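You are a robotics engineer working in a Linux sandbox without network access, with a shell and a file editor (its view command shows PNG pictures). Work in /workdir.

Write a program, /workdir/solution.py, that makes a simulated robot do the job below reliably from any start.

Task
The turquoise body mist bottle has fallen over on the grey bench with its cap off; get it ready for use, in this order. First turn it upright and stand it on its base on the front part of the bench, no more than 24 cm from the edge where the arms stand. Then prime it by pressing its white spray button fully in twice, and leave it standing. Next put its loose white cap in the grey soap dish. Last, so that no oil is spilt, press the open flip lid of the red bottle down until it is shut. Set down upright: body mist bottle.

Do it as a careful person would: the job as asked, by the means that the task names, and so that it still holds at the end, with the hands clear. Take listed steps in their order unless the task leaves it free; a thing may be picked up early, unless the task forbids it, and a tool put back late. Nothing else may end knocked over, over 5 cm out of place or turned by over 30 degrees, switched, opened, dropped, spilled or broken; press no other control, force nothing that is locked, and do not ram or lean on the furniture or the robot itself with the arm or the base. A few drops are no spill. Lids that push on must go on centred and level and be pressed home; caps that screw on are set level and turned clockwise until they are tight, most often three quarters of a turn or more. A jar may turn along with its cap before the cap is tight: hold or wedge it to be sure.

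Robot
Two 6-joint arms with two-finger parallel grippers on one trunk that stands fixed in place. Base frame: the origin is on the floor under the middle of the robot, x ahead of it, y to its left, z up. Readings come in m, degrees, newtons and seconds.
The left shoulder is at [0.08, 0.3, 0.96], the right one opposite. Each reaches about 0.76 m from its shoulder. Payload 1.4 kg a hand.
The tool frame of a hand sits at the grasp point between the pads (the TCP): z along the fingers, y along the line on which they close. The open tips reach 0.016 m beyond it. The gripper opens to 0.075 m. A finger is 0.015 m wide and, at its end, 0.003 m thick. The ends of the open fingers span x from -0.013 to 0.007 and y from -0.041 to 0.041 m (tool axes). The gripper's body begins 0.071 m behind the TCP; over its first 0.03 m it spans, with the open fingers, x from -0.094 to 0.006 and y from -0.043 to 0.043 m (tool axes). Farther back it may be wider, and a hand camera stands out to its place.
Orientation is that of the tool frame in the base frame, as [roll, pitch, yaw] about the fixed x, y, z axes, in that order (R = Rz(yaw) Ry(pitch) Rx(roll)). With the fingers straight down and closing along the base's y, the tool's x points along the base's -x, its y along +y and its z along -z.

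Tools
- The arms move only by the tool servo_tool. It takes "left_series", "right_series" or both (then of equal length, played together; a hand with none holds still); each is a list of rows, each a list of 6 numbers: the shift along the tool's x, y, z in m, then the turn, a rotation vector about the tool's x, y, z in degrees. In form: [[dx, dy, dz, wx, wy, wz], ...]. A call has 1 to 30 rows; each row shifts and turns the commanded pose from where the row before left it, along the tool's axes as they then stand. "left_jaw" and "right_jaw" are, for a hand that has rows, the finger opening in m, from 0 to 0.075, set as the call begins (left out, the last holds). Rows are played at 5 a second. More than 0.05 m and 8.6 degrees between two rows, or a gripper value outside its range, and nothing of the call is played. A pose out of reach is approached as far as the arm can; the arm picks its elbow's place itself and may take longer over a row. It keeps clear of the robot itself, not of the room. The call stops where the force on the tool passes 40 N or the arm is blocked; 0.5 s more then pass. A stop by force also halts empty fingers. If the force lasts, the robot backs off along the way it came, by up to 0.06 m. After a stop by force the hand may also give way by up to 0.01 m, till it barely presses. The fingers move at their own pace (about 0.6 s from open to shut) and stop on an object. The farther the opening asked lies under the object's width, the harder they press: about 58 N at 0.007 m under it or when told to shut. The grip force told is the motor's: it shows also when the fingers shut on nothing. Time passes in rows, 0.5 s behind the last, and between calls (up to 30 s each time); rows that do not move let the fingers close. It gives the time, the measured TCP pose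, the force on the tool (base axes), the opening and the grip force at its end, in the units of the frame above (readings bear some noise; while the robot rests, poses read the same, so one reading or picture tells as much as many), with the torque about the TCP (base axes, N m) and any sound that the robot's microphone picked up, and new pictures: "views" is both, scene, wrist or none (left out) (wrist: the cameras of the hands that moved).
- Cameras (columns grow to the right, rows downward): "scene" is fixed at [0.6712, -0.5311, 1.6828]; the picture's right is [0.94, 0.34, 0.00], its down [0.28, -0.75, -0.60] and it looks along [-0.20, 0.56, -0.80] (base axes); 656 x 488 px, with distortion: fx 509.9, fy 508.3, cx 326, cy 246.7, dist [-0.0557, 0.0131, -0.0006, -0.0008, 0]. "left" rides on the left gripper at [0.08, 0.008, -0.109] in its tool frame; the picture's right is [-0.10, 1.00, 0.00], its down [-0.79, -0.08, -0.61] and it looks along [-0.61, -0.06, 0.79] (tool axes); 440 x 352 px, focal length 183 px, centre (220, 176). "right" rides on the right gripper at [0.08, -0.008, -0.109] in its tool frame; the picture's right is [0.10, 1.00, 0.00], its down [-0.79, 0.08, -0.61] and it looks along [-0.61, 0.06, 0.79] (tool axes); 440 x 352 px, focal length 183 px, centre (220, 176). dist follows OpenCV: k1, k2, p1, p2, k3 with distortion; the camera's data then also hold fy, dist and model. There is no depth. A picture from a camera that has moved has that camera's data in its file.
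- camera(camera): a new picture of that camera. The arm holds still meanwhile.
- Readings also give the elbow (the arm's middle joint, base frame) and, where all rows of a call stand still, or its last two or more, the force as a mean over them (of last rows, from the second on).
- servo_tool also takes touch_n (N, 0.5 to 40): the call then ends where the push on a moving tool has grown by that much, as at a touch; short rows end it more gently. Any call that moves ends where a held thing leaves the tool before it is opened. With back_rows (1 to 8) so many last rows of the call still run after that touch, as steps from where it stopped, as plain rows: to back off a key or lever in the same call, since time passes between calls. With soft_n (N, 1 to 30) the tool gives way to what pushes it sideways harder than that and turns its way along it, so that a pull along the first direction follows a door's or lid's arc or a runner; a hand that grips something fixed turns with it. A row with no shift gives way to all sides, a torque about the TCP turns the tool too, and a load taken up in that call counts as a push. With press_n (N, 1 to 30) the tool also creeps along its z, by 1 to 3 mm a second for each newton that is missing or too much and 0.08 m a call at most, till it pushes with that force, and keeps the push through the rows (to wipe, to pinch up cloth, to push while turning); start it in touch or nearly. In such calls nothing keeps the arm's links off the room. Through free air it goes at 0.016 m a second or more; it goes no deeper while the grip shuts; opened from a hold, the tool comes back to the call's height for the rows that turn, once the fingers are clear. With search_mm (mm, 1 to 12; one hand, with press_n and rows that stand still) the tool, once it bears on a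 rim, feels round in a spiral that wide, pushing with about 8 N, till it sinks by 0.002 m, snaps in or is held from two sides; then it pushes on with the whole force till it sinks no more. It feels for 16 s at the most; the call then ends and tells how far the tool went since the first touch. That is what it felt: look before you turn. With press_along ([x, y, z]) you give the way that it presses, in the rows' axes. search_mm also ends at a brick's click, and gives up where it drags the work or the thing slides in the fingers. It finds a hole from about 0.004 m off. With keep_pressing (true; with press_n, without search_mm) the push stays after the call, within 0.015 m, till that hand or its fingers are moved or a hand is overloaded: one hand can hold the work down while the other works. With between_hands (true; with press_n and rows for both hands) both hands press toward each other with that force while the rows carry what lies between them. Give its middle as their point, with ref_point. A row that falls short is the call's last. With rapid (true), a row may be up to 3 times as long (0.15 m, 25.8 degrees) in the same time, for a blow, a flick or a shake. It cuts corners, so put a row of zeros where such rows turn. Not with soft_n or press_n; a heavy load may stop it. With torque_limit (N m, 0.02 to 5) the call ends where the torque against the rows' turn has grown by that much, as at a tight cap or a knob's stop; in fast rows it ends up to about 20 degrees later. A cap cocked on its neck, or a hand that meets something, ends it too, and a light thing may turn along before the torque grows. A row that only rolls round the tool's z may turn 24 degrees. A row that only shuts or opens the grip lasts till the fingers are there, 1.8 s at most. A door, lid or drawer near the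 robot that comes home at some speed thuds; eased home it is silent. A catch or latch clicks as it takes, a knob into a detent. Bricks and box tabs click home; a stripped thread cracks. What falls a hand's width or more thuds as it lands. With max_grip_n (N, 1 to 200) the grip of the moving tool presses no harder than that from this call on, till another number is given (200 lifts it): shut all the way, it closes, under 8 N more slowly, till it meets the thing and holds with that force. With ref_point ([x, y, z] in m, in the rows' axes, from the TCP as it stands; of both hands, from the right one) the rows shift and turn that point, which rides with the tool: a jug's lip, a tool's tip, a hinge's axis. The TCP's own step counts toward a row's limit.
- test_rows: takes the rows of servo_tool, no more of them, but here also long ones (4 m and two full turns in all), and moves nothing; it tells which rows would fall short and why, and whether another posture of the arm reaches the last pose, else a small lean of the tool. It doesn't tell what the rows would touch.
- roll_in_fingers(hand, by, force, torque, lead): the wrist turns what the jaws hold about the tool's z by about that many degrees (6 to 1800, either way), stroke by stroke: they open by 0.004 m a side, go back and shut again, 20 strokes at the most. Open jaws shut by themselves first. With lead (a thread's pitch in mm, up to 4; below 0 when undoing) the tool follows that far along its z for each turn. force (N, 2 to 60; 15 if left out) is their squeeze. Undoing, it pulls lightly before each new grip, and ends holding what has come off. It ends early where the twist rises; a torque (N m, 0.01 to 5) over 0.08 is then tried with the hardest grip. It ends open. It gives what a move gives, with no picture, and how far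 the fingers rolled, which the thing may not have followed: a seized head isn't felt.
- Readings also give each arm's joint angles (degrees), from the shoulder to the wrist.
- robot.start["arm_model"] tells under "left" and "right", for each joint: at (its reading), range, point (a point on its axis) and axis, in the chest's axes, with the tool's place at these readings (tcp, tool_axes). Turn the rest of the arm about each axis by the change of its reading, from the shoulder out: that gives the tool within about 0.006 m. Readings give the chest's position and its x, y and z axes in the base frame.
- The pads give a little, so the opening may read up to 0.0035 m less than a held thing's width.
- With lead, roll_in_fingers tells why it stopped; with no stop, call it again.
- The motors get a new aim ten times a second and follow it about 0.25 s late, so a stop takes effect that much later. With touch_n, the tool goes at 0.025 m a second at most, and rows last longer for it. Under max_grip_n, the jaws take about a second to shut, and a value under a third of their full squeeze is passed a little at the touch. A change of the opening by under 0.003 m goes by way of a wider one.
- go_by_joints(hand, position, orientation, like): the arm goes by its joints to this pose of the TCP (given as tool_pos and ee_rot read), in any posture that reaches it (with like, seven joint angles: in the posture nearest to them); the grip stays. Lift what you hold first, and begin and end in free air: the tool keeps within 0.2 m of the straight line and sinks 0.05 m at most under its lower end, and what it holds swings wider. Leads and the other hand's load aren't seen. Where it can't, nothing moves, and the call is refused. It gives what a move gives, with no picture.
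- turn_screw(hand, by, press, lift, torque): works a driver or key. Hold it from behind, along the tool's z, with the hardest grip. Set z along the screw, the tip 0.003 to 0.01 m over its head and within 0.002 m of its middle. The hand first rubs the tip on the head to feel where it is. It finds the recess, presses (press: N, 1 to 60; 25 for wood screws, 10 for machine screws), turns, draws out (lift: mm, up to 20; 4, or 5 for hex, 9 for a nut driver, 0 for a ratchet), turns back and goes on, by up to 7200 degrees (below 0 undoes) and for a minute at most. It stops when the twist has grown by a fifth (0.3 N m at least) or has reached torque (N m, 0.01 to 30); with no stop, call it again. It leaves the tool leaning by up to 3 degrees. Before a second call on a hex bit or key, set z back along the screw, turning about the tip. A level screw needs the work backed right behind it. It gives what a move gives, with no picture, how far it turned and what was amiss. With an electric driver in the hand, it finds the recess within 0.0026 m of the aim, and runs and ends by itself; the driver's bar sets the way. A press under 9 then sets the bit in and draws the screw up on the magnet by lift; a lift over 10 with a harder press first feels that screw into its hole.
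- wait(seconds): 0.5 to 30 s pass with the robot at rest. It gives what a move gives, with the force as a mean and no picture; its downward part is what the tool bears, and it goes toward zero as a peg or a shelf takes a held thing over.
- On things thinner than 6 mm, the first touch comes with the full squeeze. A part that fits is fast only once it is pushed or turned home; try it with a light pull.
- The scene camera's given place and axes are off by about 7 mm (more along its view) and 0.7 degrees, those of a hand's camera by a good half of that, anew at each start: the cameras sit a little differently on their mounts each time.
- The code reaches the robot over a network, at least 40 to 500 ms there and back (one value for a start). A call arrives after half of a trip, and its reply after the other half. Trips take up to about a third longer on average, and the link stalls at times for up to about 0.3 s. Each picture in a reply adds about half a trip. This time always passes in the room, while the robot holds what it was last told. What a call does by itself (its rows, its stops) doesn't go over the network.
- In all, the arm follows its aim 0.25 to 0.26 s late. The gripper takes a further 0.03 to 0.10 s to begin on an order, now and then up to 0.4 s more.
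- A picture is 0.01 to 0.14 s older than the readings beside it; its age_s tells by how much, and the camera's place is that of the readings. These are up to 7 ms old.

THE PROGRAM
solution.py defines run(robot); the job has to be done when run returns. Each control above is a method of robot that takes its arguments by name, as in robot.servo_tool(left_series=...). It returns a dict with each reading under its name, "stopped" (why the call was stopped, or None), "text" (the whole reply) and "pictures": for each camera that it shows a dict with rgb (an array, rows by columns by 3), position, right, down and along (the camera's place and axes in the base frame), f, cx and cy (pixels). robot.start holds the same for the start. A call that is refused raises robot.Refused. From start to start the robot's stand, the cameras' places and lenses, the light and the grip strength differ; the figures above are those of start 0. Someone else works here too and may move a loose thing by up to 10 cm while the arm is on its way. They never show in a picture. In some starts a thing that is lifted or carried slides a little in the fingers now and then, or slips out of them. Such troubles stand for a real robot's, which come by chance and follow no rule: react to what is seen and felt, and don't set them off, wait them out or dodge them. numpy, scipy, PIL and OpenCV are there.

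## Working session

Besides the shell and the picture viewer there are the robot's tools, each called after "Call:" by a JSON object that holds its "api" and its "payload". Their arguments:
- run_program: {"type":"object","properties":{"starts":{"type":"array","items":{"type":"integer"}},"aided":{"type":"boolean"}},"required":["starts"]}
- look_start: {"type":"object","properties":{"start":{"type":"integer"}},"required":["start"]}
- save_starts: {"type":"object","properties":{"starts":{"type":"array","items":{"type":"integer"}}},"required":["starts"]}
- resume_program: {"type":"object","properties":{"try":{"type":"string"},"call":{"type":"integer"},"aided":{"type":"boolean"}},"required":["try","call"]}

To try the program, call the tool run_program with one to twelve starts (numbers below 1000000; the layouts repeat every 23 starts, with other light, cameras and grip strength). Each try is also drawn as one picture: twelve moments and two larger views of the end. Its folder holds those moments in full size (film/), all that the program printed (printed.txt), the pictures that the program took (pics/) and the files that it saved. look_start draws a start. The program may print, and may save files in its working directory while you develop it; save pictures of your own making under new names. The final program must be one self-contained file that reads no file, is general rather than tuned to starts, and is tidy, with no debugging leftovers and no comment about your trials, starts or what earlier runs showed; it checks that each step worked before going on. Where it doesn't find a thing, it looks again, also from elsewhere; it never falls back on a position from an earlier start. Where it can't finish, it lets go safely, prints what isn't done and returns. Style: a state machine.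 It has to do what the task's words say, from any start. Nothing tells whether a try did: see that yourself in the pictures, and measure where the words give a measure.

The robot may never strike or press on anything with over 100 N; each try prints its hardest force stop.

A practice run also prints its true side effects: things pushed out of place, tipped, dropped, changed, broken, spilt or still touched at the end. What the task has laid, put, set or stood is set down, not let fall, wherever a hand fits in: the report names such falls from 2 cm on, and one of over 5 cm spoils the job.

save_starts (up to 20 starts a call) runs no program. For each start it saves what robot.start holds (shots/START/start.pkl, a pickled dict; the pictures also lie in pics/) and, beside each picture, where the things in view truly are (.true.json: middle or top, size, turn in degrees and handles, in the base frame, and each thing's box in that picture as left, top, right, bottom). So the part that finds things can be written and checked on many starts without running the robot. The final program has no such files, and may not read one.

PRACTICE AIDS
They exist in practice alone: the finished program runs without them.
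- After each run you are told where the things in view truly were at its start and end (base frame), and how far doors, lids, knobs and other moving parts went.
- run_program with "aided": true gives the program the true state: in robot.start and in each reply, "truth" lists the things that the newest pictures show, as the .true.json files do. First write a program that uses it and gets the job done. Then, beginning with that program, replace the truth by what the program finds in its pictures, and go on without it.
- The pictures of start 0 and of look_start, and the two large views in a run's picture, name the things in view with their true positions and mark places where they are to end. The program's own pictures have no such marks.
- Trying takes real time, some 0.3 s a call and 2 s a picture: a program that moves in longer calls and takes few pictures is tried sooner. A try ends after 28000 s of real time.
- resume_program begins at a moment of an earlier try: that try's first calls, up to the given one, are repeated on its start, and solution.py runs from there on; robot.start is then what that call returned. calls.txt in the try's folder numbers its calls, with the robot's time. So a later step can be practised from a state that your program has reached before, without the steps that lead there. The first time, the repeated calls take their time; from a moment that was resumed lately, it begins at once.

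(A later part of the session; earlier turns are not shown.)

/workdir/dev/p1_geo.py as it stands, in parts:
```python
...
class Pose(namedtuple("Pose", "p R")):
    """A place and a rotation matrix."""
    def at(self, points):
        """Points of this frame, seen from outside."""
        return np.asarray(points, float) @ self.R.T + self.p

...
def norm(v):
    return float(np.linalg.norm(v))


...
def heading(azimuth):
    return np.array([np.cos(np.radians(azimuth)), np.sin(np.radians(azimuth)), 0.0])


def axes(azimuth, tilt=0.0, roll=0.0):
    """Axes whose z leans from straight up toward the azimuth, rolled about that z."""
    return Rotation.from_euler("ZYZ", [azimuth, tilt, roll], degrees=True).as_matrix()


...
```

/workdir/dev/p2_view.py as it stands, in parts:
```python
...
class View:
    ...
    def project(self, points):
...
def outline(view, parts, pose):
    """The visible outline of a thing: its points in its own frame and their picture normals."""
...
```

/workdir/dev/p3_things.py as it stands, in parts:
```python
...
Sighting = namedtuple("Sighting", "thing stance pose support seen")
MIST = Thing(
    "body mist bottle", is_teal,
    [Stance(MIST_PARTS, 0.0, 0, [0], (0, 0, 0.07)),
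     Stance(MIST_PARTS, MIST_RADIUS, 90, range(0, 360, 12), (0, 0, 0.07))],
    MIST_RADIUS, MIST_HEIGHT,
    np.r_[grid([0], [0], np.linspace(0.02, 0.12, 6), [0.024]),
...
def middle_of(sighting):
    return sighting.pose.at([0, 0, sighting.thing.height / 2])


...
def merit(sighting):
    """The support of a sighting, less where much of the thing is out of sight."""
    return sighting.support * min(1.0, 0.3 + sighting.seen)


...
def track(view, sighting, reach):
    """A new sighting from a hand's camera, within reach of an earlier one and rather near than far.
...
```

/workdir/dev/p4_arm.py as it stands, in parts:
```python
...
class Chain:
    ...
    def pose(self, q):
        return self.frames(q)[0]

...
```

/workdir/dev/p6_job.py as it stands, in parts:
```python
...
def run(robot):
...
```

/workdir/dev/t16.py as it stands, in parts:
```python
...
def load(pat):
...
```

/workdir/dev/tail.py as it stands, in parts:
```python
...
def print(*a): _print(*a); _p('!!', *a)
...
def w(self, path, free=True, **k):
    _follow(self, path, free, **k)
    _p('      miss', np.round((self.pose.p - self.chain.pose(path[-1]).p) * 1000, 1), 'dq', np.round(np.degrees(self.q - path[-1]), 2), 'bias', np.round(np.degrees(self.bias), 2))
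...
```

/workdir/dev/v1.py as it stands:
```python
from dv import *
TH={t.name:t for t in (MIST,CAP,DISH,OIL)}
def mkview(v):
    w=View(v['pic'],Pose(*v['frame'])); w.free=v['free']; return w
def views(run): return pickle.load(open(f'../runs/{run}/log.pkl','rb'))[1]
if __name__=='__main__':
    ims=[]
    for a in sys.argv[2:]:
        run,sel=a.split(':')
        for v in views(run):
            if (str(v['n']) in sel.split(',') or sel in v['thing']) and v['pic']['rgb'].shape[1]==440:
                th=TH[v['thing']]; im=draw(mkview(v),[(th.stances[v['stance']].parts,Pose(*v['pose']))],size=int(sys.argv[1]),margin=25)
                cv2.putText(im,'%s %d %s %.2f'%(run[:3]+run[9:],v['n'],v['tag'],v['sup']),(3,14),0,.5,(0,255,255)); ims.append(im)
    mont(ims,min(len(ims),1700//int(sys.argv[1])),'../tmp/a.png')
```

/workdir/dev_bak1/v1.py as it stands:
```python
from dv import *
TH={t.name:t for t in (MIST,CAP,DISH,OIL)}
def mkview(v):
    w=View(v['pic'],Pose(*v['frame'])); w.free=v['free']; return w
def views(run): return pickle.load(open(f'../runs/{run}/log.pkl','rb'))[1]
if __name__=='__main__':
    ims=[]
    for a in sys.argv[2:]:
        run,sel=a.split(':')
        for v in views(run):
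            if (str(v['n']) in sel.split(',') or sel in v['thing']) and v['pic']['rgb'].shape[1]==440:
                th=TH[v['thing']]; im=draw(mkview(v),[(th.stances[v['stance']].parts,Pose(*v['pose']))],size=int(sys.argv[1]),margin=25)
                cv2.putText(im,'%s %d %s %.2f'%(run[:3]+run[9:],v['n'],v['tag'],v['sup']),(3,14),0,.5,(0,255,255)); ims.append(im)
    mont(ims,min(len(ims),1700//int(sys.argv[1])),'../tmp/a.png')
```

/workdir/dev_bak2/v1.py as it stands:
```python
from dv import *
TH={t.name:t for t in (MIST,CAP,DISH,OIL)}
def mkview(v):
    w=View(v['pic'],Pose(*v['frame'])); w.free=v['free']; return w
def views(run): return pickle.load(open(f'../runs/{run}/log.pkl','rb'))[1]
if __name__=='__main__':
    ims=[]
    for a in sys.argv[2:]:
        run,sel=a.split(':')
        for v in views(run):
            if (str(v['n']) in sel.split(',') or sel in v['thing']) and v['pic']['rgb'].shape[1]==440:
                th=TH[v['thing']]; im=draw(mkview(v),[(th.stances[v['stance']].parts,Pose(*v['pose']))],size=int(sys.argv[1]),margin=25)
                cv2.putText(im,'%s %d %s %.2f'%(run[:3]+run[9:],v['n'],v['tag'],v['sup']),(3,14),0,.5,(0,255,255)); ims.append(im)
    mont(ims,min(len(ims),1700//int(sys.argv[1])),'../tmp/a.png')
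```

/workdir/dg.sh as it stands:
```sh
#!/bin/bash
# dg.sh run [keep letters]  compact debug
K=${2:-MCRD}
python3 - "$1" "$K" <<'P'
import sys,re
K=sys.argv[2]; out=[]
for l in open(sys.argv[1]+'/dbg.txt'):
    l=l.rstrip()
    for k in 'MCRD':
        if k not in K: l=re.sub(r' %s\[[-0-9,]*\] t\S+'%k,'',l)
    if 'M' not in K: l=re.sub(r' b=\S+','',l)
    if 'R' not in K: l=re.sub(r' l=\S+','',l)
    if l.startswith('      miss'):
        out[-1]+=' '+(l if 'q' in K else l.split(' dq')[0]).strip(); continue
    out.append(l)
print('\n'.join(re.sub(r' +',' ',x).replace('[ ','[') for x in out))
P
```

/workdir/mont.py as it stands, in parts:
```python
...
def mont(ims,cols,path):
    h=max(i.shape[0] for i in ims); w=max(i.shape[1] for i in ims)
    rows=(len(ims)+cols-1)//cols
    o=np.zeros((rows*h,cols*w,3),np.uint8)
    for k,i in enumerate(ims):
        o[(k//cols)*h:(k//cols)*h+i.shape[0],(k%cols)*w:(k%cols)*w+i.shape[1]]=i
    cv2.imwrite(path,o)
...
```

```bash
cd /workdir; ./dg.sh runs/023_start16 CR | sed -n '/prime\/draw_back/,$p' | cut -c1-170 | grep -v 'search body mist' | head -150
```

```text
 48 t106 prime/draw_back l n8 [596.1 332.6 1043.9] g0.0 | C[620,-110,874] t0 R[720,-10,932] t0 l=60.0 miss [1.1 -0.5 -5.6]
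 track body mist bottle st0 sup0.72 seen0.78 p[579. 334. 838.] tilt6.2 az-0 err[-5.8 -2.1 -12.1]
 50 t108 prime/touch_button/glide l n7 [593.5 334.9 1039.3] g0.0 | C[620,-110,874] t0 R[720,-10,932] t0 l=60.0 miss [0.2 -0.2 -2.6]
 51 t111 prime/touch_button/settle l n12 [593.1 334.3 1042.8] g0.0 | C[620,-110,874] t0 R[720,-10,932] t0 l=60.0 miss [-0.2 -0.2 0.9]
 52 t114 prime/touch_button/glide l n8 [593.4 333.7 1033.9] g0.0 | C[620,-110,874] t0 R[720,-10,932] t0 l=60.0 miss [0. -0.3 -1. ]
 53 t115 prime/press_button/push l n4 [589.1 333.1 1030.8] g0.0 | C[620,-110,874] t0 R[720,-10,932] t0 l=60.0
 54 t116 prime/press_button/push l n4 [589.5 333.1 1028.3] g0.0 click | C[620,-110,874] t0 R[720,-10,932] t0 l=60.0
 55 t119 prime/press_button/push l n11 [595. 333.5 1024.8] g0.0 | C[620,-110,874] t0 R[720,-10,932] t0 l=60.0
 56 t121 prime/press_button l n4 [596.9 333.3 1030.9] g0.0 | C[620,-110,874] t0 R[720,-10,932] t0 l=60.0
 57 t123 prime/draw_back l n7 [599.5 333.4 1048.2] g0.0 | C[620,-110,874] t0 R[720,-10,932] t0 l=60.0 miss [2.6 0.1 1.3]
 58 t126 prime/draw_back l n11 [574.6 330.9 1088.2] g0.0 | C[620,-110,874] t0 R[720,-10,932] t0 l=60.0 miss [0.3 -0.5 -1.3]
 59 t130 review/park/travel l n21 [339.8 329.5 928.4] g0.0 | C[620,-110,874] t0 R[720,-10,932] t0 l=60.0 miss [-0.2 -0.8 -1.6]
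 search red bottle st2 sup0.69 seen1.00 p[732. -0. 850.] tilt0.6 az0 err[11.5 9.5 -0.3]
 search soap dish st0 sup0.63 seen1.00 p[733. -189. 850.] tilt0.0 az180 err[12.9 11. 0. ]
 search cap st0 sup0.72 seen1.00 p[633. -101. 850.] tilt0.2 az-0 err[13.2 9.5 0.1]
 61 t138 pick_cap/take/approach/travel r n25 [555.1 -85.1 928.8] g64.0 | C[620,-110,874] t0 R[720,-10,932] t0 l=60.0 miss [-1.2 -0. 1.2]
 track cap st0 sup0.84 seen1.00 p[623. -113. 847.] tilt3.2 az0 err[2.5 -1.5 -3. ]
 63 t140 pick_cap/take/close_in/glide r n6 [554.7 -97.6 920.9] g64.0 | C[620,-110,874] t0 R[720,-10,932] t0 l=60.0 miss [0.5 0.7 0.9]
 64 t143 pick_cap/take/close_in/glide r n10 [587.4 -106.1 899.5] g64.0 | C[620,-110,874] t0 R[720,-10,932] t0 l=60.0 miss [-1.1 -0.7 -0.3]
 track cap st0 sup0.73 seen1.00 p[626. -112. 845.] tilt1.8 az-0 err[6. -1.5 -4.4]
 66 t146 pick_cap/take/close_in/glide r n10 [626.1 -112.6 878.6] g64.0 | C[620,-110,874] t0 R[720,-10,932] t0 l=60.0 miss [-0.5 0.1 0.5]
 67 t150 pick_cap/take/grip r n6 [627.7 -112.2 878.5] g32.1 | C[620,-110,875] t2 R[720,-10,932] t0 l=60.0
 68 t152 pick_cap/take/glide r n8 [628. -111.4 901. ] g32.1 | C[621,-110,896] t2 R[720,-10,932] t0 l=60.0 miss [0.7 -0.3 -2.5]
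 69 t156 place_cap/carry r n15 [724.9 -202.3 930.7] g32.1 | C[718,-200,927] t0 R[720,-10,932] t0 l=60.0 miss [-1.1 -1.7 0.7]
 track soap dish st0 sup0.58 seen0.96 p[723. -204. 845.] tilt2.4 az-178 err[2.6 -3.8 -5.2]
 held cap st0 sup0.72 seen0.56 p[720. -202. 899.] tilt2.3 az-0 err[3. -0.7 -3.2]
 slid [0.3 -0.8 -4.7] swung 0.7
 71 t159 place_cap/lower_onto/glide r n9 [728.6 -201.9 909.2] g32.1 | C[722,-200,906] t1 R[720,-10,932] t0 l=60.0 miss [2.4 -0.6 5.5]
 72 t163 place_cap/lower_onto/settle r n13 [726.6 -198.3 903.5] g32.1 | C[720,-199,900] t0 R[720,-10,932] t0 l=60.0 miss [0.9 -0.2 -0.2]
 73 t164 place_cap/lower_onto/lower/glide r n5 [727.4 -199.6 902.6] g32.1 | C[721,-199,899] t0 R[720,-10,932] t0 l=60.0 miss [0.6 0.1 2.6]
 74 t166 place_cap/lower_onto/lower/glide r n5 [727.3 -200. 899.6] g32.1 | C[721,-199,896] t0 R[720,-10,932] t0 l=60.0 miss [0.4 -0. 3.1]
 75 t167 place_cap/lower_onto/lower/glide r n5 [727.6 -199.8 895.3] g32.1 | C[721,-199,892] t0 R[720,-10,932] t0 l=60.0 miss [0.8 0. 2.3]
 76 t169 place_cap/lower_onto/lower/glide r n5 [728.9 -200.1 893.5] g32.1 | C[722,-198,890] t1 R[720,-10,932] t0 l=60.0 miss [1.9 0.8 4. ]
 77 t171 place_cap/lower_onto/lower/glide r n5 [730.5 -200. 893.5] g32.1 | C[724,-198,890] t1 R[720,-10,932] t0 l=60.0 miss [3.5 1.3 7.5]
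 78 t172 place_cap/relax r n2 [731.4 -197.8 895.8] g32.1 | C[725,-198,892] t2 R[720,-10,932] t0 l=60.0
 79 t174 place_cap/let_go/grip r n6 [731.5 -198.8 896. ] g64.1 | C[729,-196,890] t4 R[720,-10,932] t0 l=60.0
 80 t177 place_cap/let_go/draw_back r n13 [681. -186. 933.5] g64.1 | C[729,-196,890] t4 R[720,-10,932] t0 l=60.0 miss [1.6 -0. -0.7]
 81 t183 review/park/travel r n29 [340.2 -331. 929.4] g64.1 | C[729,-196,890] t4 R[720,-10,932] t0 l=60.0 miss [0.2 -1. -0.6]
 search red bottle st2 sup0.69 seen1.00 p[732. 0. 850.] tilt0.5 az0 err[11.3 9.6 -0.5]
 search soap dish st0 sup0.54 seen1.00 p[737. -189. 850.] tilt0.1 az-0 err[17.3 11.3 0.1]
 search cap st1 sup0.41 seen1.00 p[694. -179. 866.] tilt90.0 az4 err[-11. 18.8 -23.9]
 83 t186 review/look_round/travel l n5 [337.8 330.2 928.5] g0.0 | C[729,-196,890] t4 R[720,-10,932] t0 l=60.0 miss [-2.1 -0.5 -1.5]
 search cap st1 sup0.62 seen1.00 p[667. -123. 876.] tilt92.9 az132 err[-78.3 91.3 -15. ]
 search soap dish st0 sup0.51 seen1.00 p[736. -189. 850.] tilt0.0 az176 err[15.8 11.4 -0.5]
 search cap st1 sup0.44 seen0.66 p[556. 332. 866.] tilt90.0 az91 err[-173.1 552.8 -24. ]
 86 t189 review/look_round/park/travel l n5 [338.6 330.4 931.1] g0.0 | C[729,-196,890] t4 R[720,-10,932] t0 l=60.0 miss [-1.3 -0.3 1.1]
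 87 t191 review/look_round/travel r n5 [337.3 -330. 930.9] g64.1 | C[729,-196,890] t4 R[720,-10,932] t0 l=60.0 miss [-2.7 0.2 0.9]
 search cap st1 sup0.45 seen0.66 p[502. -124. 866.] tilt91.4 az92 err[-227.5 96.5 -24.2]
 search soap dish st0 sup0.51 seen1.00 p[737. -189. 850.] tilt0.0 az-0 err[17. 11.2 -0.4]
 search cap st1 sup0.51 seen0.56 p[556. 341. 866.] tilt90.0 az90 err[-173.1 562. -23.7]
 90 t194 review/look_round/park/travel r n5 [338.4 -330.2 930.7] g64.1 | C[729,-196,890] t4 R[720,-10,932] t0 l=60.0 miss [-1.6 0.1 0.7]
 91 t198 review/look_round/travel l n20 [398.9 139.8 1078. ] g0.0 | C[729,-196,890] t4 R[720,-10,932] t0 l=60.0 miss [-0.7 0.6 -2. ]
 search soap dish st0 sup0.49 seen0.73 p[980. 503. 852.] tilt1.8 az-3 err[260. 702.3 2.4]
 search cap st0 sup0.66 seen1.00 p[649. -107. 846.] tilt3.7 az0 err[-79. 87.9 -19.1]
 93 t204 review/look_round/park/travel l n21 [339.2 329.3 930.1] g0.0 | C[729,-196,890] t4 R[720,-10,932] t0 l=60.0 miss [-0.8 -0.8 0.1]
!! pick_cap: no hand can take the cap to its place
 search red bottle st2 sup0.69 seen1.00 p[732. -0. 850.] tilt0.6 az0 err[11.4 9.5 -0.4]
 search soap dish st0 sup0.51 seen1.00 p[737. -188. 849.] tilt0.1 az179 err[16.9 11.5 -0.6]
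 search cap st1 sup0.41 seen1.00 p[694. -179. 866.] tilt90.0 az4 err[-11. 18.7 -23.9]
 95 t208 review/look_round/travel l n5 [339.2 329.7 930.4] g0.0 | C[729,-196,890] t4 R[720,-10,932] t0 l=60.0 miss [-0.8 -0.7 0.4]
 search cap st0 sup0.53 seen1.00 p[634. -83. 852.] tilt3.6 az0 err[-93.7 112.9 -13.1]
 search soap dish st0 sup0.51 seen1.00 p[737. -188. 849.] tilt0.1 az-1 err[16.9 11.6 -0.6]
 search cap st1 sup0.41 seen1.00 p[406. -77. 866.] tilt90.0 az70 err[-314.4 142.4 -23.8]
 98 t211 review/look_round/park/travel l n5 [339.2 329.8 930.4] g0.0 | C[729,-196,890] t4 R[720,-10,932] t0 l=60.0 miss [-0.7 -0.7 0.4]
 99 t212 review/look_round/travel r n5 [339.3 -330.5 930.6] g64.1 | C[729,-196,890] t4 R[720,-10,932] t0 l=60.0 miss [-0.6 0.2 0.6]
 search cap st1 sup0.41 seen0.72 p[498. -122. 869.] tilt91.1 az93 err[-231.8 98.6 -21.5]
 search soap dish st0 sup0.53 seen1.00 p[737. -189. 850.] tilt0.1 az-0 err[17.3 11.2 0.1]
 search cap st1 sup0.43 seen0.66 p[556. 331. 866.] tilt90.0 az90 err[-173. 551.7 -23.8]
102 t215 review/look_round/park/travel r n5 [339.8 -330.4 929.8] g64.1 | C[729,-196,890] t4 R[720,-10,932] t0 l=60.0 miss [-0.1 0.3 -0.2]
103 t220 review/look_round/travel l n21 [400.3 139.5 1079.2] g0.0 | C[729,-196,890] t4 R[720,-10,932] t0 l=60.0 miss [0.7 0.3 -0.8]
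 search soap dish st0 sup0.62 seen0.46 p[963. 525. 849.] tilt3.0 az44 err[243.4 725.1 -0.9]
 search cap st0 sup0.64 seen1.00 p[645. -103. 851.] tilt3.2 az0 err[-82.6 92.1 -14.7]
105 t225 review/look_round/park/travel l n20 [340.6 329.8 930.3] g0.0 | C[729,-196,890] t4 R[720,-10,932] t0 l=60.0 miss [0.6 -0.6 0.3]
!! pick_cap: no hand can take the cap to its place
 search red bottle st2 sup0.69 seen1.00 p[732. -0. 850.] tilt0.6 az0 err[11.4 9.5 -0.4]
 search soap dish st0 sup0.53 seen1.00 p[737. -189. 850.] tilt0.1 az-1 err[17.4 11.3 0. ]
 search cap st1 sup0.43 seen1.00 p[404. -76. 866.] tilt90.0 az69 err[-316. 142.8 -23.9]
107 t230 review/look_round/travel l n5 [340.5 329.9 930.3] g0.0 | C[729,-196,890] t4 R[720,-10,932] t0 l=60.0 miss [0.6 -0.6 0.3]
 search cap st0 sup0.59 seen1.00 p[623. -74. 856.] tilt5.1 az-0 err[-104.1 122.8 -10. ]
 search soap dish st0 sup0.53 seen1.00 p[737. -189. 850.] tilt0.1 az-1 err[17.3 11.3 -0.1]
 search cap st1 sup0.42 seen1.00 p[397. -73. 866.] tilt90.0 az67 err[-322.9 145.7 -23.9]
110 t232 review/look_round/park/travel l n5 [340. 330.2 930.1] g0.0 | C[729,-196,890] t4 R[720,-10,932] t0 l=60.0 miss [0. -0.1 0.1]
111 t234 review/look_round/travel r n5 [340.8 -330.7 930.4] g64.1 | C[729,-196,890] t4 R[720,-10,932] t0 l=60.0 miss [0.9 -0. 0.4]
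 search cap st1 sup0.43 seen0.66 p[501. -129. 867.] tilt90.9 az91 err[-228.4 91.9 -23.2]
 search soap dish st0 sup0.53 seen1.00 p[737. -189. 850.] tilt0.0 az-0 err[17. 11.3 -0.4]
 search cap st1 sup0.41 seen1.00 p[694. -179. 866.] tilt90.0 az4 err[-11. 18.8 -23.9]
114 t236 review/look_round/park/travel r n5 [340.9 -330.8 930.4] g64.1 | C[729,-196,890] t4 R[720,-10,932] t0 l=60.0 miss [1. -0.1 0.4]
115 t241 review/look_round/travel l n20 [400.1 139.5 1079.8] g0.0 | C[729,-196,890] t4 R[720,-10,932] t0 l=60.0 miss [0.5 0.3 -0.2]
 search soap dish st0 sup0.68 seen0.41 p[945. 526. 851.] tilt1.8 az116 err[225.6 726.4 0.7]
 search cap st0 sup0.64 seen1.00 p[649. -107. 848.] tilt3.3 az0 err[-78.9 87.8 -17.6]
117 t246 review/look_round/park/travel l n21 [340.5 329.8 930.1] g0.0 | C[729,-196,890] t4 R[720,-10,932] t0 l=60.0 miss [0.6 -0.8 0.1]
!! pick_cap: no hand can take the cap to its place
 search red bottle st2 sup0.68 seen1.00 p[732. -0. 850.] tilt0.6 az1 err[11.4 9.5 -0.4]
 search soap dish st0 sup0.52 seen1.00 p[737. -189. 850.] tilt0.1 az1 err[17.3 11.2 0.1]
 search cap st1 sup0.45 seen0.63 p[556. 333. 866.] tilt90.0 az91 err[-173.2 553.6 -23.9]
119 t250 review/look_round/travel l n5 [340.1 329.8 930.2] g0.0 | C[729,-196,890] t4 R[720,-10,932] t0 l=60.0 miss [0.2 -0.9 0.2]
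 search cap st1 sup0.47 seen1.00 p[710. -172. 864.] tilt90.0 az141 err[-38.2 39.4 -25.5]
 search soap dish st0 sup0.54 seen1.00 p[738. -189. 850.] tilt0.1 az179 err[17.6 11.2 0.2]
 search cap st1 sup0.42 seen1.00 p[694. -179. 866.] tilt90.0 az4 err[-10.9 18.8 -23.9]
122 t253 review/look_round/park/travel l n5 [339.2 331.1 930.4] g0.0 | C[729,-196,890] t4 R[720,-10,932] t0 l=60.0 miss [-0.7 0.4 0.4]
123 t255 review/look_round/travel r n5 [340.9 -330.8 930.2] g64.1 | C[729,-196,890] t4 R[720,-10,932] t0 l=60.0 miss [1. -0.2 0.2]
 search cap st1 sup0.44 seen0.65 p[523. -575. 871.] tilt89.8 az95 err[-208.1 -354.7 -18.6]
 search soap dish st0 sup0.54 seen1.00 p[737. -189. 850.] tilt0.0 az0 err[17. 11.1 -0.3]
 search cap st1 sup0.41 seen1.00 p[694. -179. 866.] tilt90.0 az4 err[-11. 18.8 -23.9]
126 t257 review/look_round/park/travel r n5 [340.8 -330.4 930.2] g64.1 | C[729,-196,890] t4 R[720,-10,932] t0 l=60.0 miss [0.8 -0.2 0.2]
127 t262 review/look_round/travel l n20 [399.8 139.7 1078.2] g0.0 | C[729,-196,890] t4 R[720,-10,932] t0 l=60.0 miss [0.2 0.5 -1.8]
 search soap dish st0 sup0.64 seen0.46 p[957. 523. 852.] tilt2.2 az42 err[237. 723.8 1.5]
 search cap st0 sup0.69 seen1.00 p[648. -108. 846.] tilt4.3 az0 err[-79.7 87.5 -19.3]
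129 t267 review/look_round/park/travel l n19 [340.5 329.7 930.4] g0.0 | C[729,-196,890] t4 R[720,-10,932] t0 l=60.0 miss [0.5 -0.3 0.4]
!! pick_cap: no hand can take the cap to its place
 search red bottle st2 sup0.69 seen1.00 p[732. -0. 850.] tilt0.6 az1 err[11.4 9.6 -0.3]
 search soap dish st0 sup0.52 seen1.00 p[738. -189. 850.] tilt0.1 az-1 err[17.7 11.3 0.5]
 search cap st1 sup0.41 seen1.00 p[694. -179. 866.] tilt90.0 az4 err[-11. 18.8 -23.9]
131 t272 review/look_round/travel l n5 [339.7 330.5 930.9] g0.0 | C[729,-196,890] t4 R[720,-10,932] t0 l=60.0 miss [-0.2 -0.2 0.9]
 search cap st1 sup0.56 seen0.70 p[644. -115. 867.] tilt90.6 az22 err[-62.6 90.6 -23.2]
 search soap dish st0 sup0.53 seen1.00 p[737. -189. 850.] tilt0.1 az-1 err[17.4 11.3 0.1]
 search cap st1 sup0.41 seen1.00 p[694. -179. 866.] tilt90.0 az4 err[-10.9 18.8 -23.9]
134 t274 review/look_round/park/travel l n5 [339.8 330.4 930.9] g0.0 | C[729,-196,890] t4 R[720,-10,932] t0 l=60.0 miss [-0.2 0.7 0.9]
135 t276 review/look_round/travel r n5 [340. -330.5 928.8] g64.1 | C[729,-196,890] t4 R[720,-10,932] t0 l=60.0 miss [0. -0.3 -1.2]
 search cap st1 sup0.67 seen0.37 p[515. -311. 865.] tilt91.5 az92 err[-215. -90.8 -25.6]
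 search soap dish st0 sup0.52 seen1.00 p[737. -189. 850.] tilt0.1 az-1 err[17.1 11.4 -0.3]
 search cap st1 sup0.44 seen0.63 p[556. 334. 866.] tilt90.0 az91 err[-173.2 554.2 -24. ]
138 t279 review/look_round/park/travel r n5 [340.1 -329.8 929.2] g64.1 | C[729,-196,890] t4 R[720,-10,932] t0 l=60.0 miss [0.1 -0.2 -0.8]
139 t283 review/look_round/travel l n20 [399.6 140. 1079. ] g0.0 | C[729,-196,890] t4 R[720,-10,932] t0 l=60.0 miss [-0.4 -0.1 -1. ]
 search soap dish st0 sup0.48 seen0.78 p[1014. 507. 849.] tilt1.6 az22 err[294.7 707. -1. ]
 search cap st0 sup0.68 seen1.00 p[647. -108. 848.] tilt3.8 az0 err[-81.1 87. -18. ]
141 t289 review/look_round/park/travel l n21 [340.1 330. 930.4] g0.0 | C[729,-196,890] t4 R[720,-10,932] t0 l=60.0 miss [0.1 -0.2 0.4]
!! pick_cap: no hand can take the cap to its place
 search red bottle st2 sup0.68 seen1.00 p[732. -0. 850.] tilt0.5 az1 err[11.4 9.5 -0.4]
 search soap dish st0 sup0.54 seen1.00 p[738. -189. 851.] tilt0.2 az1 err[17.7 11.2 0.7]
 search cap st1 sup0.41 seen1.00 p[399. -74. 866.] tilt90.0 az67 err[-320.2 144.8 -23.7]
143 t293 review/look_round/travel l n5 [339.7 330.1 930.5] g0.0 | C[729,-196,890] t4 R[720,-10,932] t0 l=60.0 miss [-0.3 -0.2 0.5]
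 search cap st0 sup0.57 seen1.00 p[626. -76. 853.] tilt2.5 az-0 err[-103.7 119.7 -12.4]
 search soap dish st0 sup0.52 seen1.00 p[737. -189. 850.] tilt0.1 az1 err[17.2 11.4 -0. ]
 search cap st1 sup0.42 seen1.00 p[694. -179. 866.] tilt90.0 az5 err[-11.1 18.7 -23.9]
146 t296 review/look_round/park/travel l n5 [339. 330.2 930.9] g0.0 | C[729,-196,890] t4 R[720,-10,932] t0 l=60.0 miss [-0.9 -0.5 0.9]
147 t297 review/look_round/travel r n5 [339.1 -329.8 929.4] g64.1 | C[729,-196,890] t4 R[720,-10,932] t0 l=60.0 miss [-0.9 -0.2 -0.6]
 search cap st1 sup0.42 seen0.68 p[500. -127. 867.] tilt88.9 az95 err[-231.2 92.9 -22.4]
 search soap dish st0 sup0.52 seen1.00 p[737. -188. 849.] tilt0.1 az178 err[16.7 11.5 -0.7]
 search cap st1 sup0.41 seen1.00 p[694. -179. 866.] tilt90.0 az4 err[-11. 18.8 -23.9]
150 t300 review/look_round/park/travel r n5 [339.2 -329.8 929.6] g64.1 | C[729,-196,890] t4 R[720,-10,932] t0 l=60.0 miss [-0.8 -0.2 -0.4]
151 t305 review/look_round/travel l n20 [400.1 140.6 1079.5] g0.0 | C[729,-196,890] t4 R[720,-10,932] t0 l=60.0 miss [0.2 0.7 -0.5]
 search soap dish st0 sup0.60 seen0.44 p[948. 526. 850.] tilt0.4 az107 err[227.9 725.9 -0.3]
 search cap st0 sup0.69 seen1.00 p[646. -108. 847.] tilt4.2 az0 err[-81.1 87.3 -18.2]
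 search soap dish st0 sup0.53 seen1.00 p[737. -189. 850.] tilt0.1 az-0 err[17.2 11.3 -0.1]
 search cap st1 sup0.44 seen1.00 p[399. -74. 866.] tilt89.9 az67 err[-320.4 144.3 -23.9]
154 t311 review/look_round/park/travel l n20 [340.5 329.8 930.9] g0.0 | C[729,-196,890] t4 R[720,-10,932] t0 l=60.0 miss [0.6 -0.9 0.9]
155 t314 review/look_round/travel r n15 [399.7 -138.6 1078.8] g64.1 | C[729,-196,890] t4 R[720,-10,932] t0 l=60.0 miss [0.1 0.6 -1.2]
 search soap dish st0 sup0.56 seen1.00 p[722. -192. 850.] tilt2.6 az5 err[1.8 8.5 -0.4]
 search cap st1 sup0.63 seen1.00 p[702. -193. 870.] tilt89.5 az7 err[-3. 5.8 -19.8]
```

```bash
cd /workdir; ./dg.sh runs/023_start19 M | cut -c1-170 | head -48
```

```text
 2 t4 begin/glide l n9 [338.3 331.1 928.7] g75.0 | M[599,230,872] t90 b=-0.0 miss [-1.6 0.4 -1.3]
 4 t7 begin/glide r n11 [339.6 -330.6 930.5] g75.0 | M[599,230,872] t90 b=-0.0 miss [-0.3 0.1 0.5]
 search body mist bottle st1 sup0.80 seen1.00 p[671. 205. 869.] tilt89.4 az-180 err[-9.3 -25.5 -2.2]
 search red bottle st2 sup0.75 seen1.00 p[710. -35. 850.] tilt0.3 az0 err[-10.5 -24.3 -0.5]
 search soap dish st0 sup0.77 seen1.00 p[709. -224. 850.] tilt0.2 az-179 err[-11.4 -24.2 -0.1]
 search cap st0 sup0.75 seen1.00 p[609. -134. 850.] tilt0.1 az0 err[-10.6 -24.1 0.7]
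 6 t14 pick_mist/take/approach/travel l n19 [544.8 201.9 945.9] g75.0 | M[659,214,872] t90 b=-0.0 miss [1. -1.1 1.4]
 track body mist bottle st1 sup0.20 seen1.00 p[683. 179. 907.] tilt94.4 az-180 err[-57.2 -35.8 28.4]
 search body mist bottle st1 sup0.51 seen1.00 p[683. 230. 874.] tilt88.5 az-33 err[92.4 -28.4 3.9]
 8 t26 pick_mist/take/approach/travel l n11 [654.3 221.5 938.8] g75.0 | M[659,214,872] t90 b=-0.0 miss [1.2 0.1 3.9]
 track body mist bottle st1 sup0.64 seen0.87 p[688. 188. 898.] tilt98.6 az-33 err[95.8 -69.1 13.6]
!! pick_mist: no hand can take the body mist bottle to its place
 10 t38 recover/draw_back l n12 [624.8 228.1 986.7] g75.0 | M[659,214,872] t90 b=-0.0 miss [0.9 -0. -2.2]
 11 t42 review/park/travel l n17 [338.1 331.5 929.8] g75.0 | M[659,214,872] t90 b=-0.0 miss [-1.8 0.8 -0.2]
 search body mist bottle st1 sup0.83 seen1.00 p[713. 138. 871.] tilt89.9 az143 err[-10. -26.8 -1.4]
 search red bottle st2 sup0.74 seen1.00 p[710. -35. 850.] tilt0.4 az1 err[-10.8 -24.6 -0.4]
 search soap dish st0 sup0.78 seen1.00 p[709. -224. 850.] tilt0.1 az1 err[-11.4 -24.3 0.1]
 search cap st0 sup0.75 seen1.00 p[609. -134. 850.] tilt0.1 az0 err[-10.6 -24.1 0.7]
 13 t48 pick_mist/take/approach/travel l n18 [603.8 220.2 935.1] g75.0 | M[659,214,872] t90 b=-0.0 miss [0.7 -0.7 -0.2]
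 track body mist bottle st1 sup0.81 seen1.00 p[726. 164. 893.] tilt93.5 az143 err[2.8 -1.2 15.6]
 15 t53 pick_mist/take/close_in/glide l n7 [615.5 246.8 938.3] g75.0 | M[659,214,872] t90 b=-0.0 miss [-1.5 0.5 -2.8]
 16 t56 pick_mist/take/close_in/glide l n10 [642.6 225.9 915.5] g75.0 | M[659,214,872] t90 b=-0.0 miss [1. -0.6 0.5]
 track body mist bottle st1 sup0.70 seen1.00 p[724. 164. 891.] tilt93.6 az143 err[1.2 -0.4 14.4]
 18 t59 pick_mist/take/close_in/glide l n10 [663.3 207.9 887.7] g75.0 | M[659,214,872] t90 b=-0.0 miss [-1.4 -0.6 -0. ]
 19 t61 pick_mist/take/grip l n6 [663.8 207.8 888. ] g43.9 | M[659,214,872] t90 b=-0.0
 20 t63 pick_mist/take/glide l n8 [658.6 207.8 902. ] g43.9 | M[653,214,885] t88 b=-0.0 miss [-5.2 -0. -11. ]
 21 t66 pick_mist/take/settle l n12 [664.9 209. 912.3] g43.9 | M[660,215,895] t90 b=-0.0 miss [1.1 1.2 -0.7]
 22 t74 stand_mist/set_mist_down/carry l n30 [586.7 267.2 973.9] g43.9 | M[591,273,972] t10 b=-0.0
 23 t76 stand_mist/set_mist_down/carry l n7 [583.1 266.5 972.4] g43.9 | M[589,272,972] t6 b=-0.0 miss [1.3 -4.1 -3.3]
 held body mist bottle st1 sup0.71 seen0.89 p[586. 260. 897.] tilt7.5 az96 err[-4. -1.2 5.6]
 slid [-2.3 0.5 -2.2] swung 3.9
 25 t78 stand_mist/set_mist_down/lower_onto/glide l n7 [580.1 266.7 957.3] g43.9 | M[586,272,957] t2 b=-0.0 miss [-0.4 -2.5 -5.1]
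 26 t81 stand_mist/set_mist_down/lower_onto/settle l n12 [580.7 268.6 962.6] g43.9 | M[587,274,963] t1 b=-0.0 miss [0.2 -1.1 0.2]
 27 t83 stand_mist/set_mist_down/lower_onto/lower/glide l n5 [581.4 269.6 960. ] g43.9 | M[588,274,960] t1 b=-0.0 miss [0.6 -0.2 2.4]
 28 t84 stand_mist/set_mist_down/lower_onto/lower/glide l n5 [580.8 271. 952.7] g43.9 | M[587,274,953] t1 b=-0.0 miss [-0. 0.4 0.1]
 29 t86 stand_mist/set_mist_down/lower_onto/lower/glide l n5 [581.1 269.9 948.3] g43.9 | M[587,274,949] t1 b=-0.0 miss [0.3 0.5 0.7]
 30 t88 stand_mist/set_mist_down/lower_onto/lower/glide l n5 [581.6 268.6 944.6] g43.9 | M[588,273,945] t1 b=-0.0 miss [0.9 0.2 2. ]
 31 t89 stand_mist/set_mist_down/lower_onto/lower/glide l n5 [581.1 268.4 938.7] g43.9 | M[587,274,940] t1 b=-0.0 miss [0.4 0.3 1.1]
 32 t91 stand_mist/set_mist_down/lower_onto/lower/glide l n5 [581.9 268.2 933.7] g43.9 | M[588,273,934] t1 b=-0.0 miss [1.2 0. 1.1]
 33 t93 stand_mist/set_mist_down/lower_onto/lower/glide l n5 [582.1 268.3 930.5] g43.9 | M[588,273,931] t0 b=-0.0 miss [1.4 0.2 2.9]
 34 t94 stand_mist/set_mist_down/lower_onto/lower/glide l n5 [582.4 269.3 930.1] g43.9 | M[589,273,931] t0 b=-0.0 miss [1.7 1.2 7.5]
 35 t96 stand_mist/set_mist_down/lower_onto/lower/glide l n5 [582.8 269.5 929.9] g43.9 | M[589,273,931] t1 b=-0.0 miss [2.1 1.4 12.3]
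 held body mist bottle st1 sup0.65 seen0.88 p[592. 271. 855.] tilt5.1 az161 err[-4.1 0.3 4.4]
 slid [0.3 0.8 0.5] swung 0.3
 37 t98 stand_mist/set_mist_down/let_go/grip l n6 [582.7 269.1 929.6] g75.0 | M[590,274,931] t0 b=-0.0
 38 t102 stand_mist/set_mist_down/let_go/draw_back l n14 [560.9 234.1 989.5] g75.0 | M[590,274,931] t0 b=-0.0 miss [2.7 -0.4 7.5]
 39 t109 review/park/travel l n30 [355.7 336.7 935.8] g75.0 | M[590,274,931] t0 b=-0.0
 40 t111 review/park/travel l n9 [340.5 331. 931.3] g75.0 | M[590,274,931] t0 b=-0.0 miss [0.5 1.3 1.3]
```

```bash
cd /workdir/dev; cat > v6.py <<'E'
from v1 import *
def full(run,n,k=1.25):
    vs=[v for v in views(run) if v['n']==n]; w=mkview(vs[0])
    im=cv2.resize((255*np.clip(w.rgb[...,::-1]/255,0,1)**.8).astype(np.uint8),None,fx=k,fy=k,interpolation=cv2.INTER_CUBIC)
    for v,col in zip(vs,[(0,255,0),(255,0,255),(0,255,255),(0,0,255)]):
        th=TH[v['thing']]; p=Pose(*v['pose']); l=outline(w,th.stances[v['stance']].parts,p)
        for u in w.project(p.at(l.points)): cv2.circle(im,tuple(int(a) for a in np.round((u+.5)*k)),1,col,-1)
    cv2.putText(im,run[:3]+run[9:]+' %d '%n+' '.join('%s %.2f'%(v['tag'][0]+v['thing'][:3],v['sup']) for v in vs),(3,16),0,.5,(0,255,255))
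    return cv2.resize(im,(550,440)) if im.shape[1]!=550 else im
if __name__=='__main__':
    ims=[full(a.split(':')[0],int(n)) for a in sys.argv[1:] for n in a.split(':')[1].split(',')]
    mont(ims,3,'../tmp/a.png')
E
python3 v6.py 023_start19:7,9 023_start16:84,92,82,136
```

```text
(no output)
```

View /workdir/tmp/a.png

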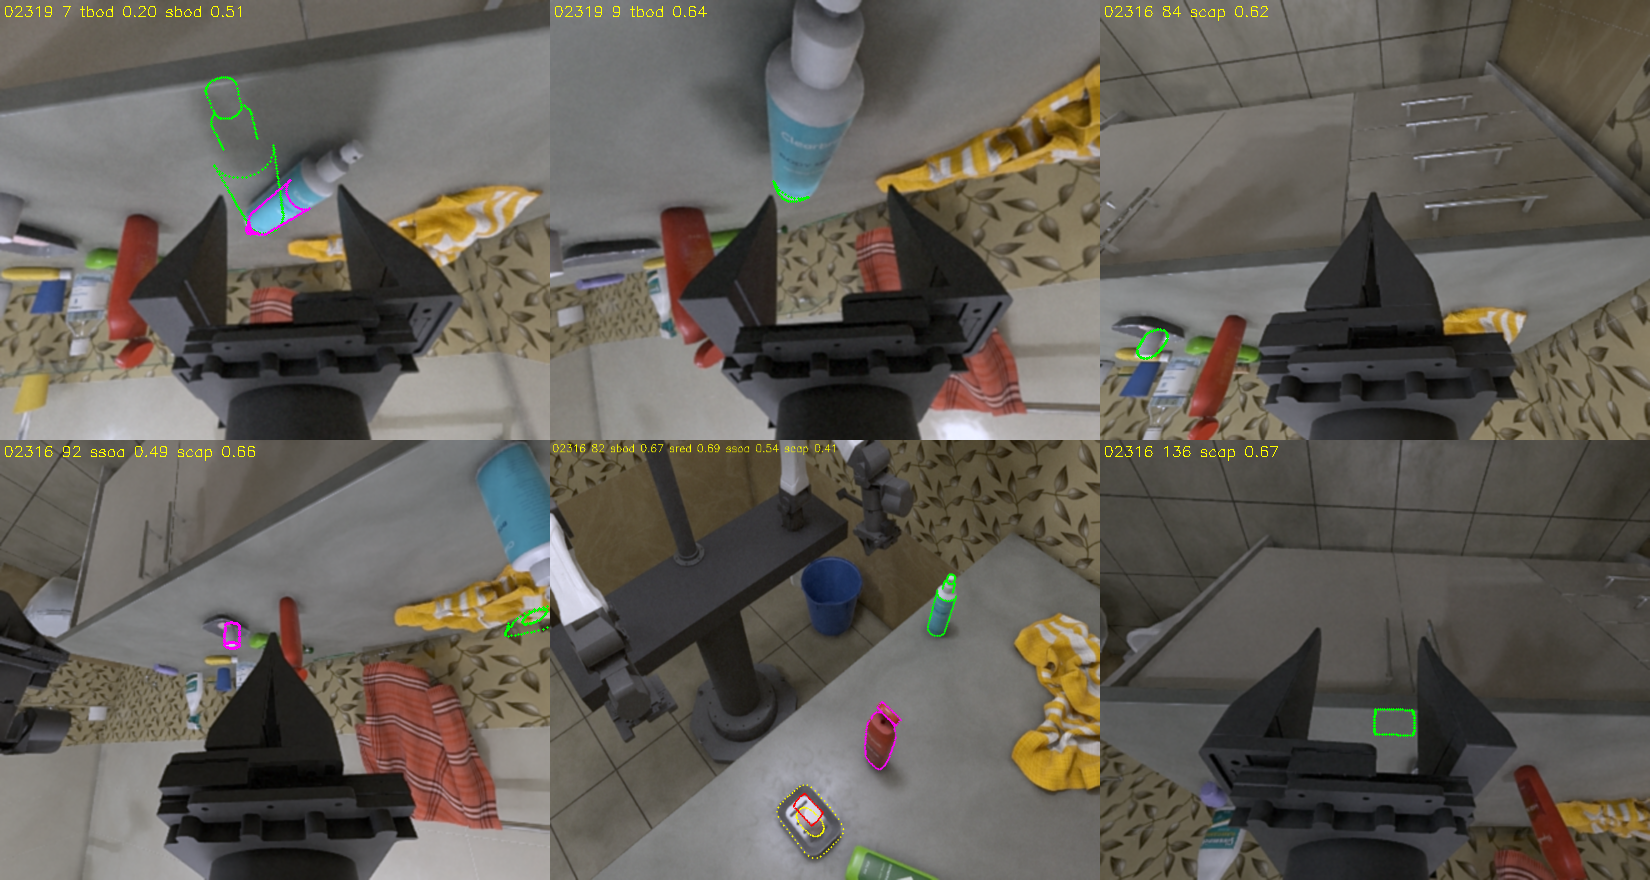

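```bash
cd /workdir/dev; cat > t18.py <<'E'
from v1 import *
from multiprocessing import Pool
def items():
    out=[]
    for d in sorted(glob.glob('../runs/02[0-9]_*')):
        L,V,*_=pickle.load(open(d+'/log.pkl','rb')); W={l[0]:l[1] for l in L}; seen=set()
        for v in V:
            key=(v['thing'],v['stance'] if v['thing']==MIST.name else 0)
            if v['tag']=='track' and v['sup']>.4 and key not in seen and v['n']!=9: seen.add(key); out.append((d[8:],v,key))
    return out
def one(a):
    d,v,key=a; th=TH[v['thing']]; w=mkview(v); rs=np.random.RandomState(v['n']+len(d)); st=th.stances[v['stance']]
    ref=Sighting(th,st,Pose(*v['pose']),v['sup'],1); res=[]; m=middle_of(ref)
    for k in range(int(sys.argv[2])):
        turn=axes(rs.uniform(-45,45)); sh=heading(rs.uniform(0,360))*rs.uniform(.03,.1)+rs.normal(0,.01,3)
        prior=ref._replace(pose=Pose(m+sh+turn@(ref.pose.p-m),turn@ref.pose.R))
        o=track(w,prior,0.04); res.append((1000*norm(middle_of(o)-m),merit(o),o.seen))
    o=track(w,Sighting(th,st,Pose(*v['before']),0,0),.04)
    return key,merit(o),res
if __name__=='__main__':
    R=Pool(2).map(one,[i for i in items() if sys.argv[1] in i[2][0]])
    for key in sorted({r[0] for r in R}):
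        t=np.array([r[1] for r in R if r[0]==key]); f=np.array([x for r in R if r[0]==key for x in r[2]])
        bad=f[f[:,0]>8]; good=f[f[:,0]<=8]
        print(key,'true',np.sort(t).round(2),'\n   found',len(good),'of',len(f),'false merits',[(int(e),round(m,2),round(s,1)) for e,m,s in bad[np.argsort(-bad[:,1])][:10].tolist()])
E
time python3 t18.py "" 4
```

```text
('body mist bottle', 0) true [0.66 0.68 0.68 0.69 0.7  0.7  0.7  0.7  0.7  0.71 0.71 0.71 0.72 0.74 0.76 0.77] 
   found 30 of 64 false merits [(84, 0.48, 0.7), (85, 0.47, 0.7), (91, 0.45, 0.7), (106, 0.45, 0.7), (69, 0.43, 0.8), (93, 0.43, 0.9), (96, 0.42, 0.9), (88, 0.42, 0.9), (63, 0.42, 0.9), (72, 0.41, 0.9)]
('body mist bottle', 1) true [0.72 0.8  0.81 0.82 0.83 0.84 0.84 0.84 0.85 0.85 0.85 0.86 0.86 0.86 0.86 0.86] 
   found 3 of 64 false merits [(10, 0.51, 0.8), (13, 0.47, 0.8), (28, 0.4, 1.0), (26, 0.4, 1.0), (26, 0.38, 1.0), (19, 0.37, 1.0), (22, 0.35, 1.0), (44, 0.34, 1.0), (37, 0.33, 1.0), (61, 0.32, 1.0)]
('cap', 0) true [0.6  0.63 0.65 0.68 0.68 0.7  0.72 0.74 0.75 0.76 0.78 0.79 0.81 0.83 0.84] 
   found 28 of 60 false merits [(74, 0.63, 0.7), (141, 0.58, 1.0), (41, 0.57, 1.0), (73, 0.56, 0.8), (17, 0.54, 1.0), (86, 0.54, 0.7), (20, 0.52, 1.0), (69, 0.52, 1.0), (20, 0.48, 1.0), (124, 0.48, 0.7)]
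('red bottle', 0) true [0.4  0.48 0.55 0.56 0.56 0.56 0.56 0.58 0.61 0.65 0.66 0.67 0.69 0.7  0.7 ] 
   found 11 of 60 false merits [(15, 0.41, 0.5), (117, 0.4, 0.4), (39, 0.4, 0.6), (37, 0.39, 0.6), (10, 0.35, 0.6), (32, 0.34, 0.6), (30, 0.33, 0.6), (51, 0.33, 0.5), (33, 0.32, 0.5), (42, 0.32, 0.5)]
('soap dish', 0) true [0.5  0.5  0.51 0.51 0.51 0.51 0.52 0.53 0.54 0.54 0.55 0.57 0.58 0.59 0.61] 
   found 7 of 60 false merits [(103, 0.42, 1.0), (82, 0.39, 1.0), (97, 0.37, 0.9), (65, 0.36, 1.0), (63, 0.35, 1.0), (121, 0.35, 0.7), (67, 0.35, 1.0), (44, 0.35, 1.0), (98, 0.35, 0.7), (110, 0.35, 1.0)]
real	3m16.049s
user	5m52.232s
sys	0m19.103s
```

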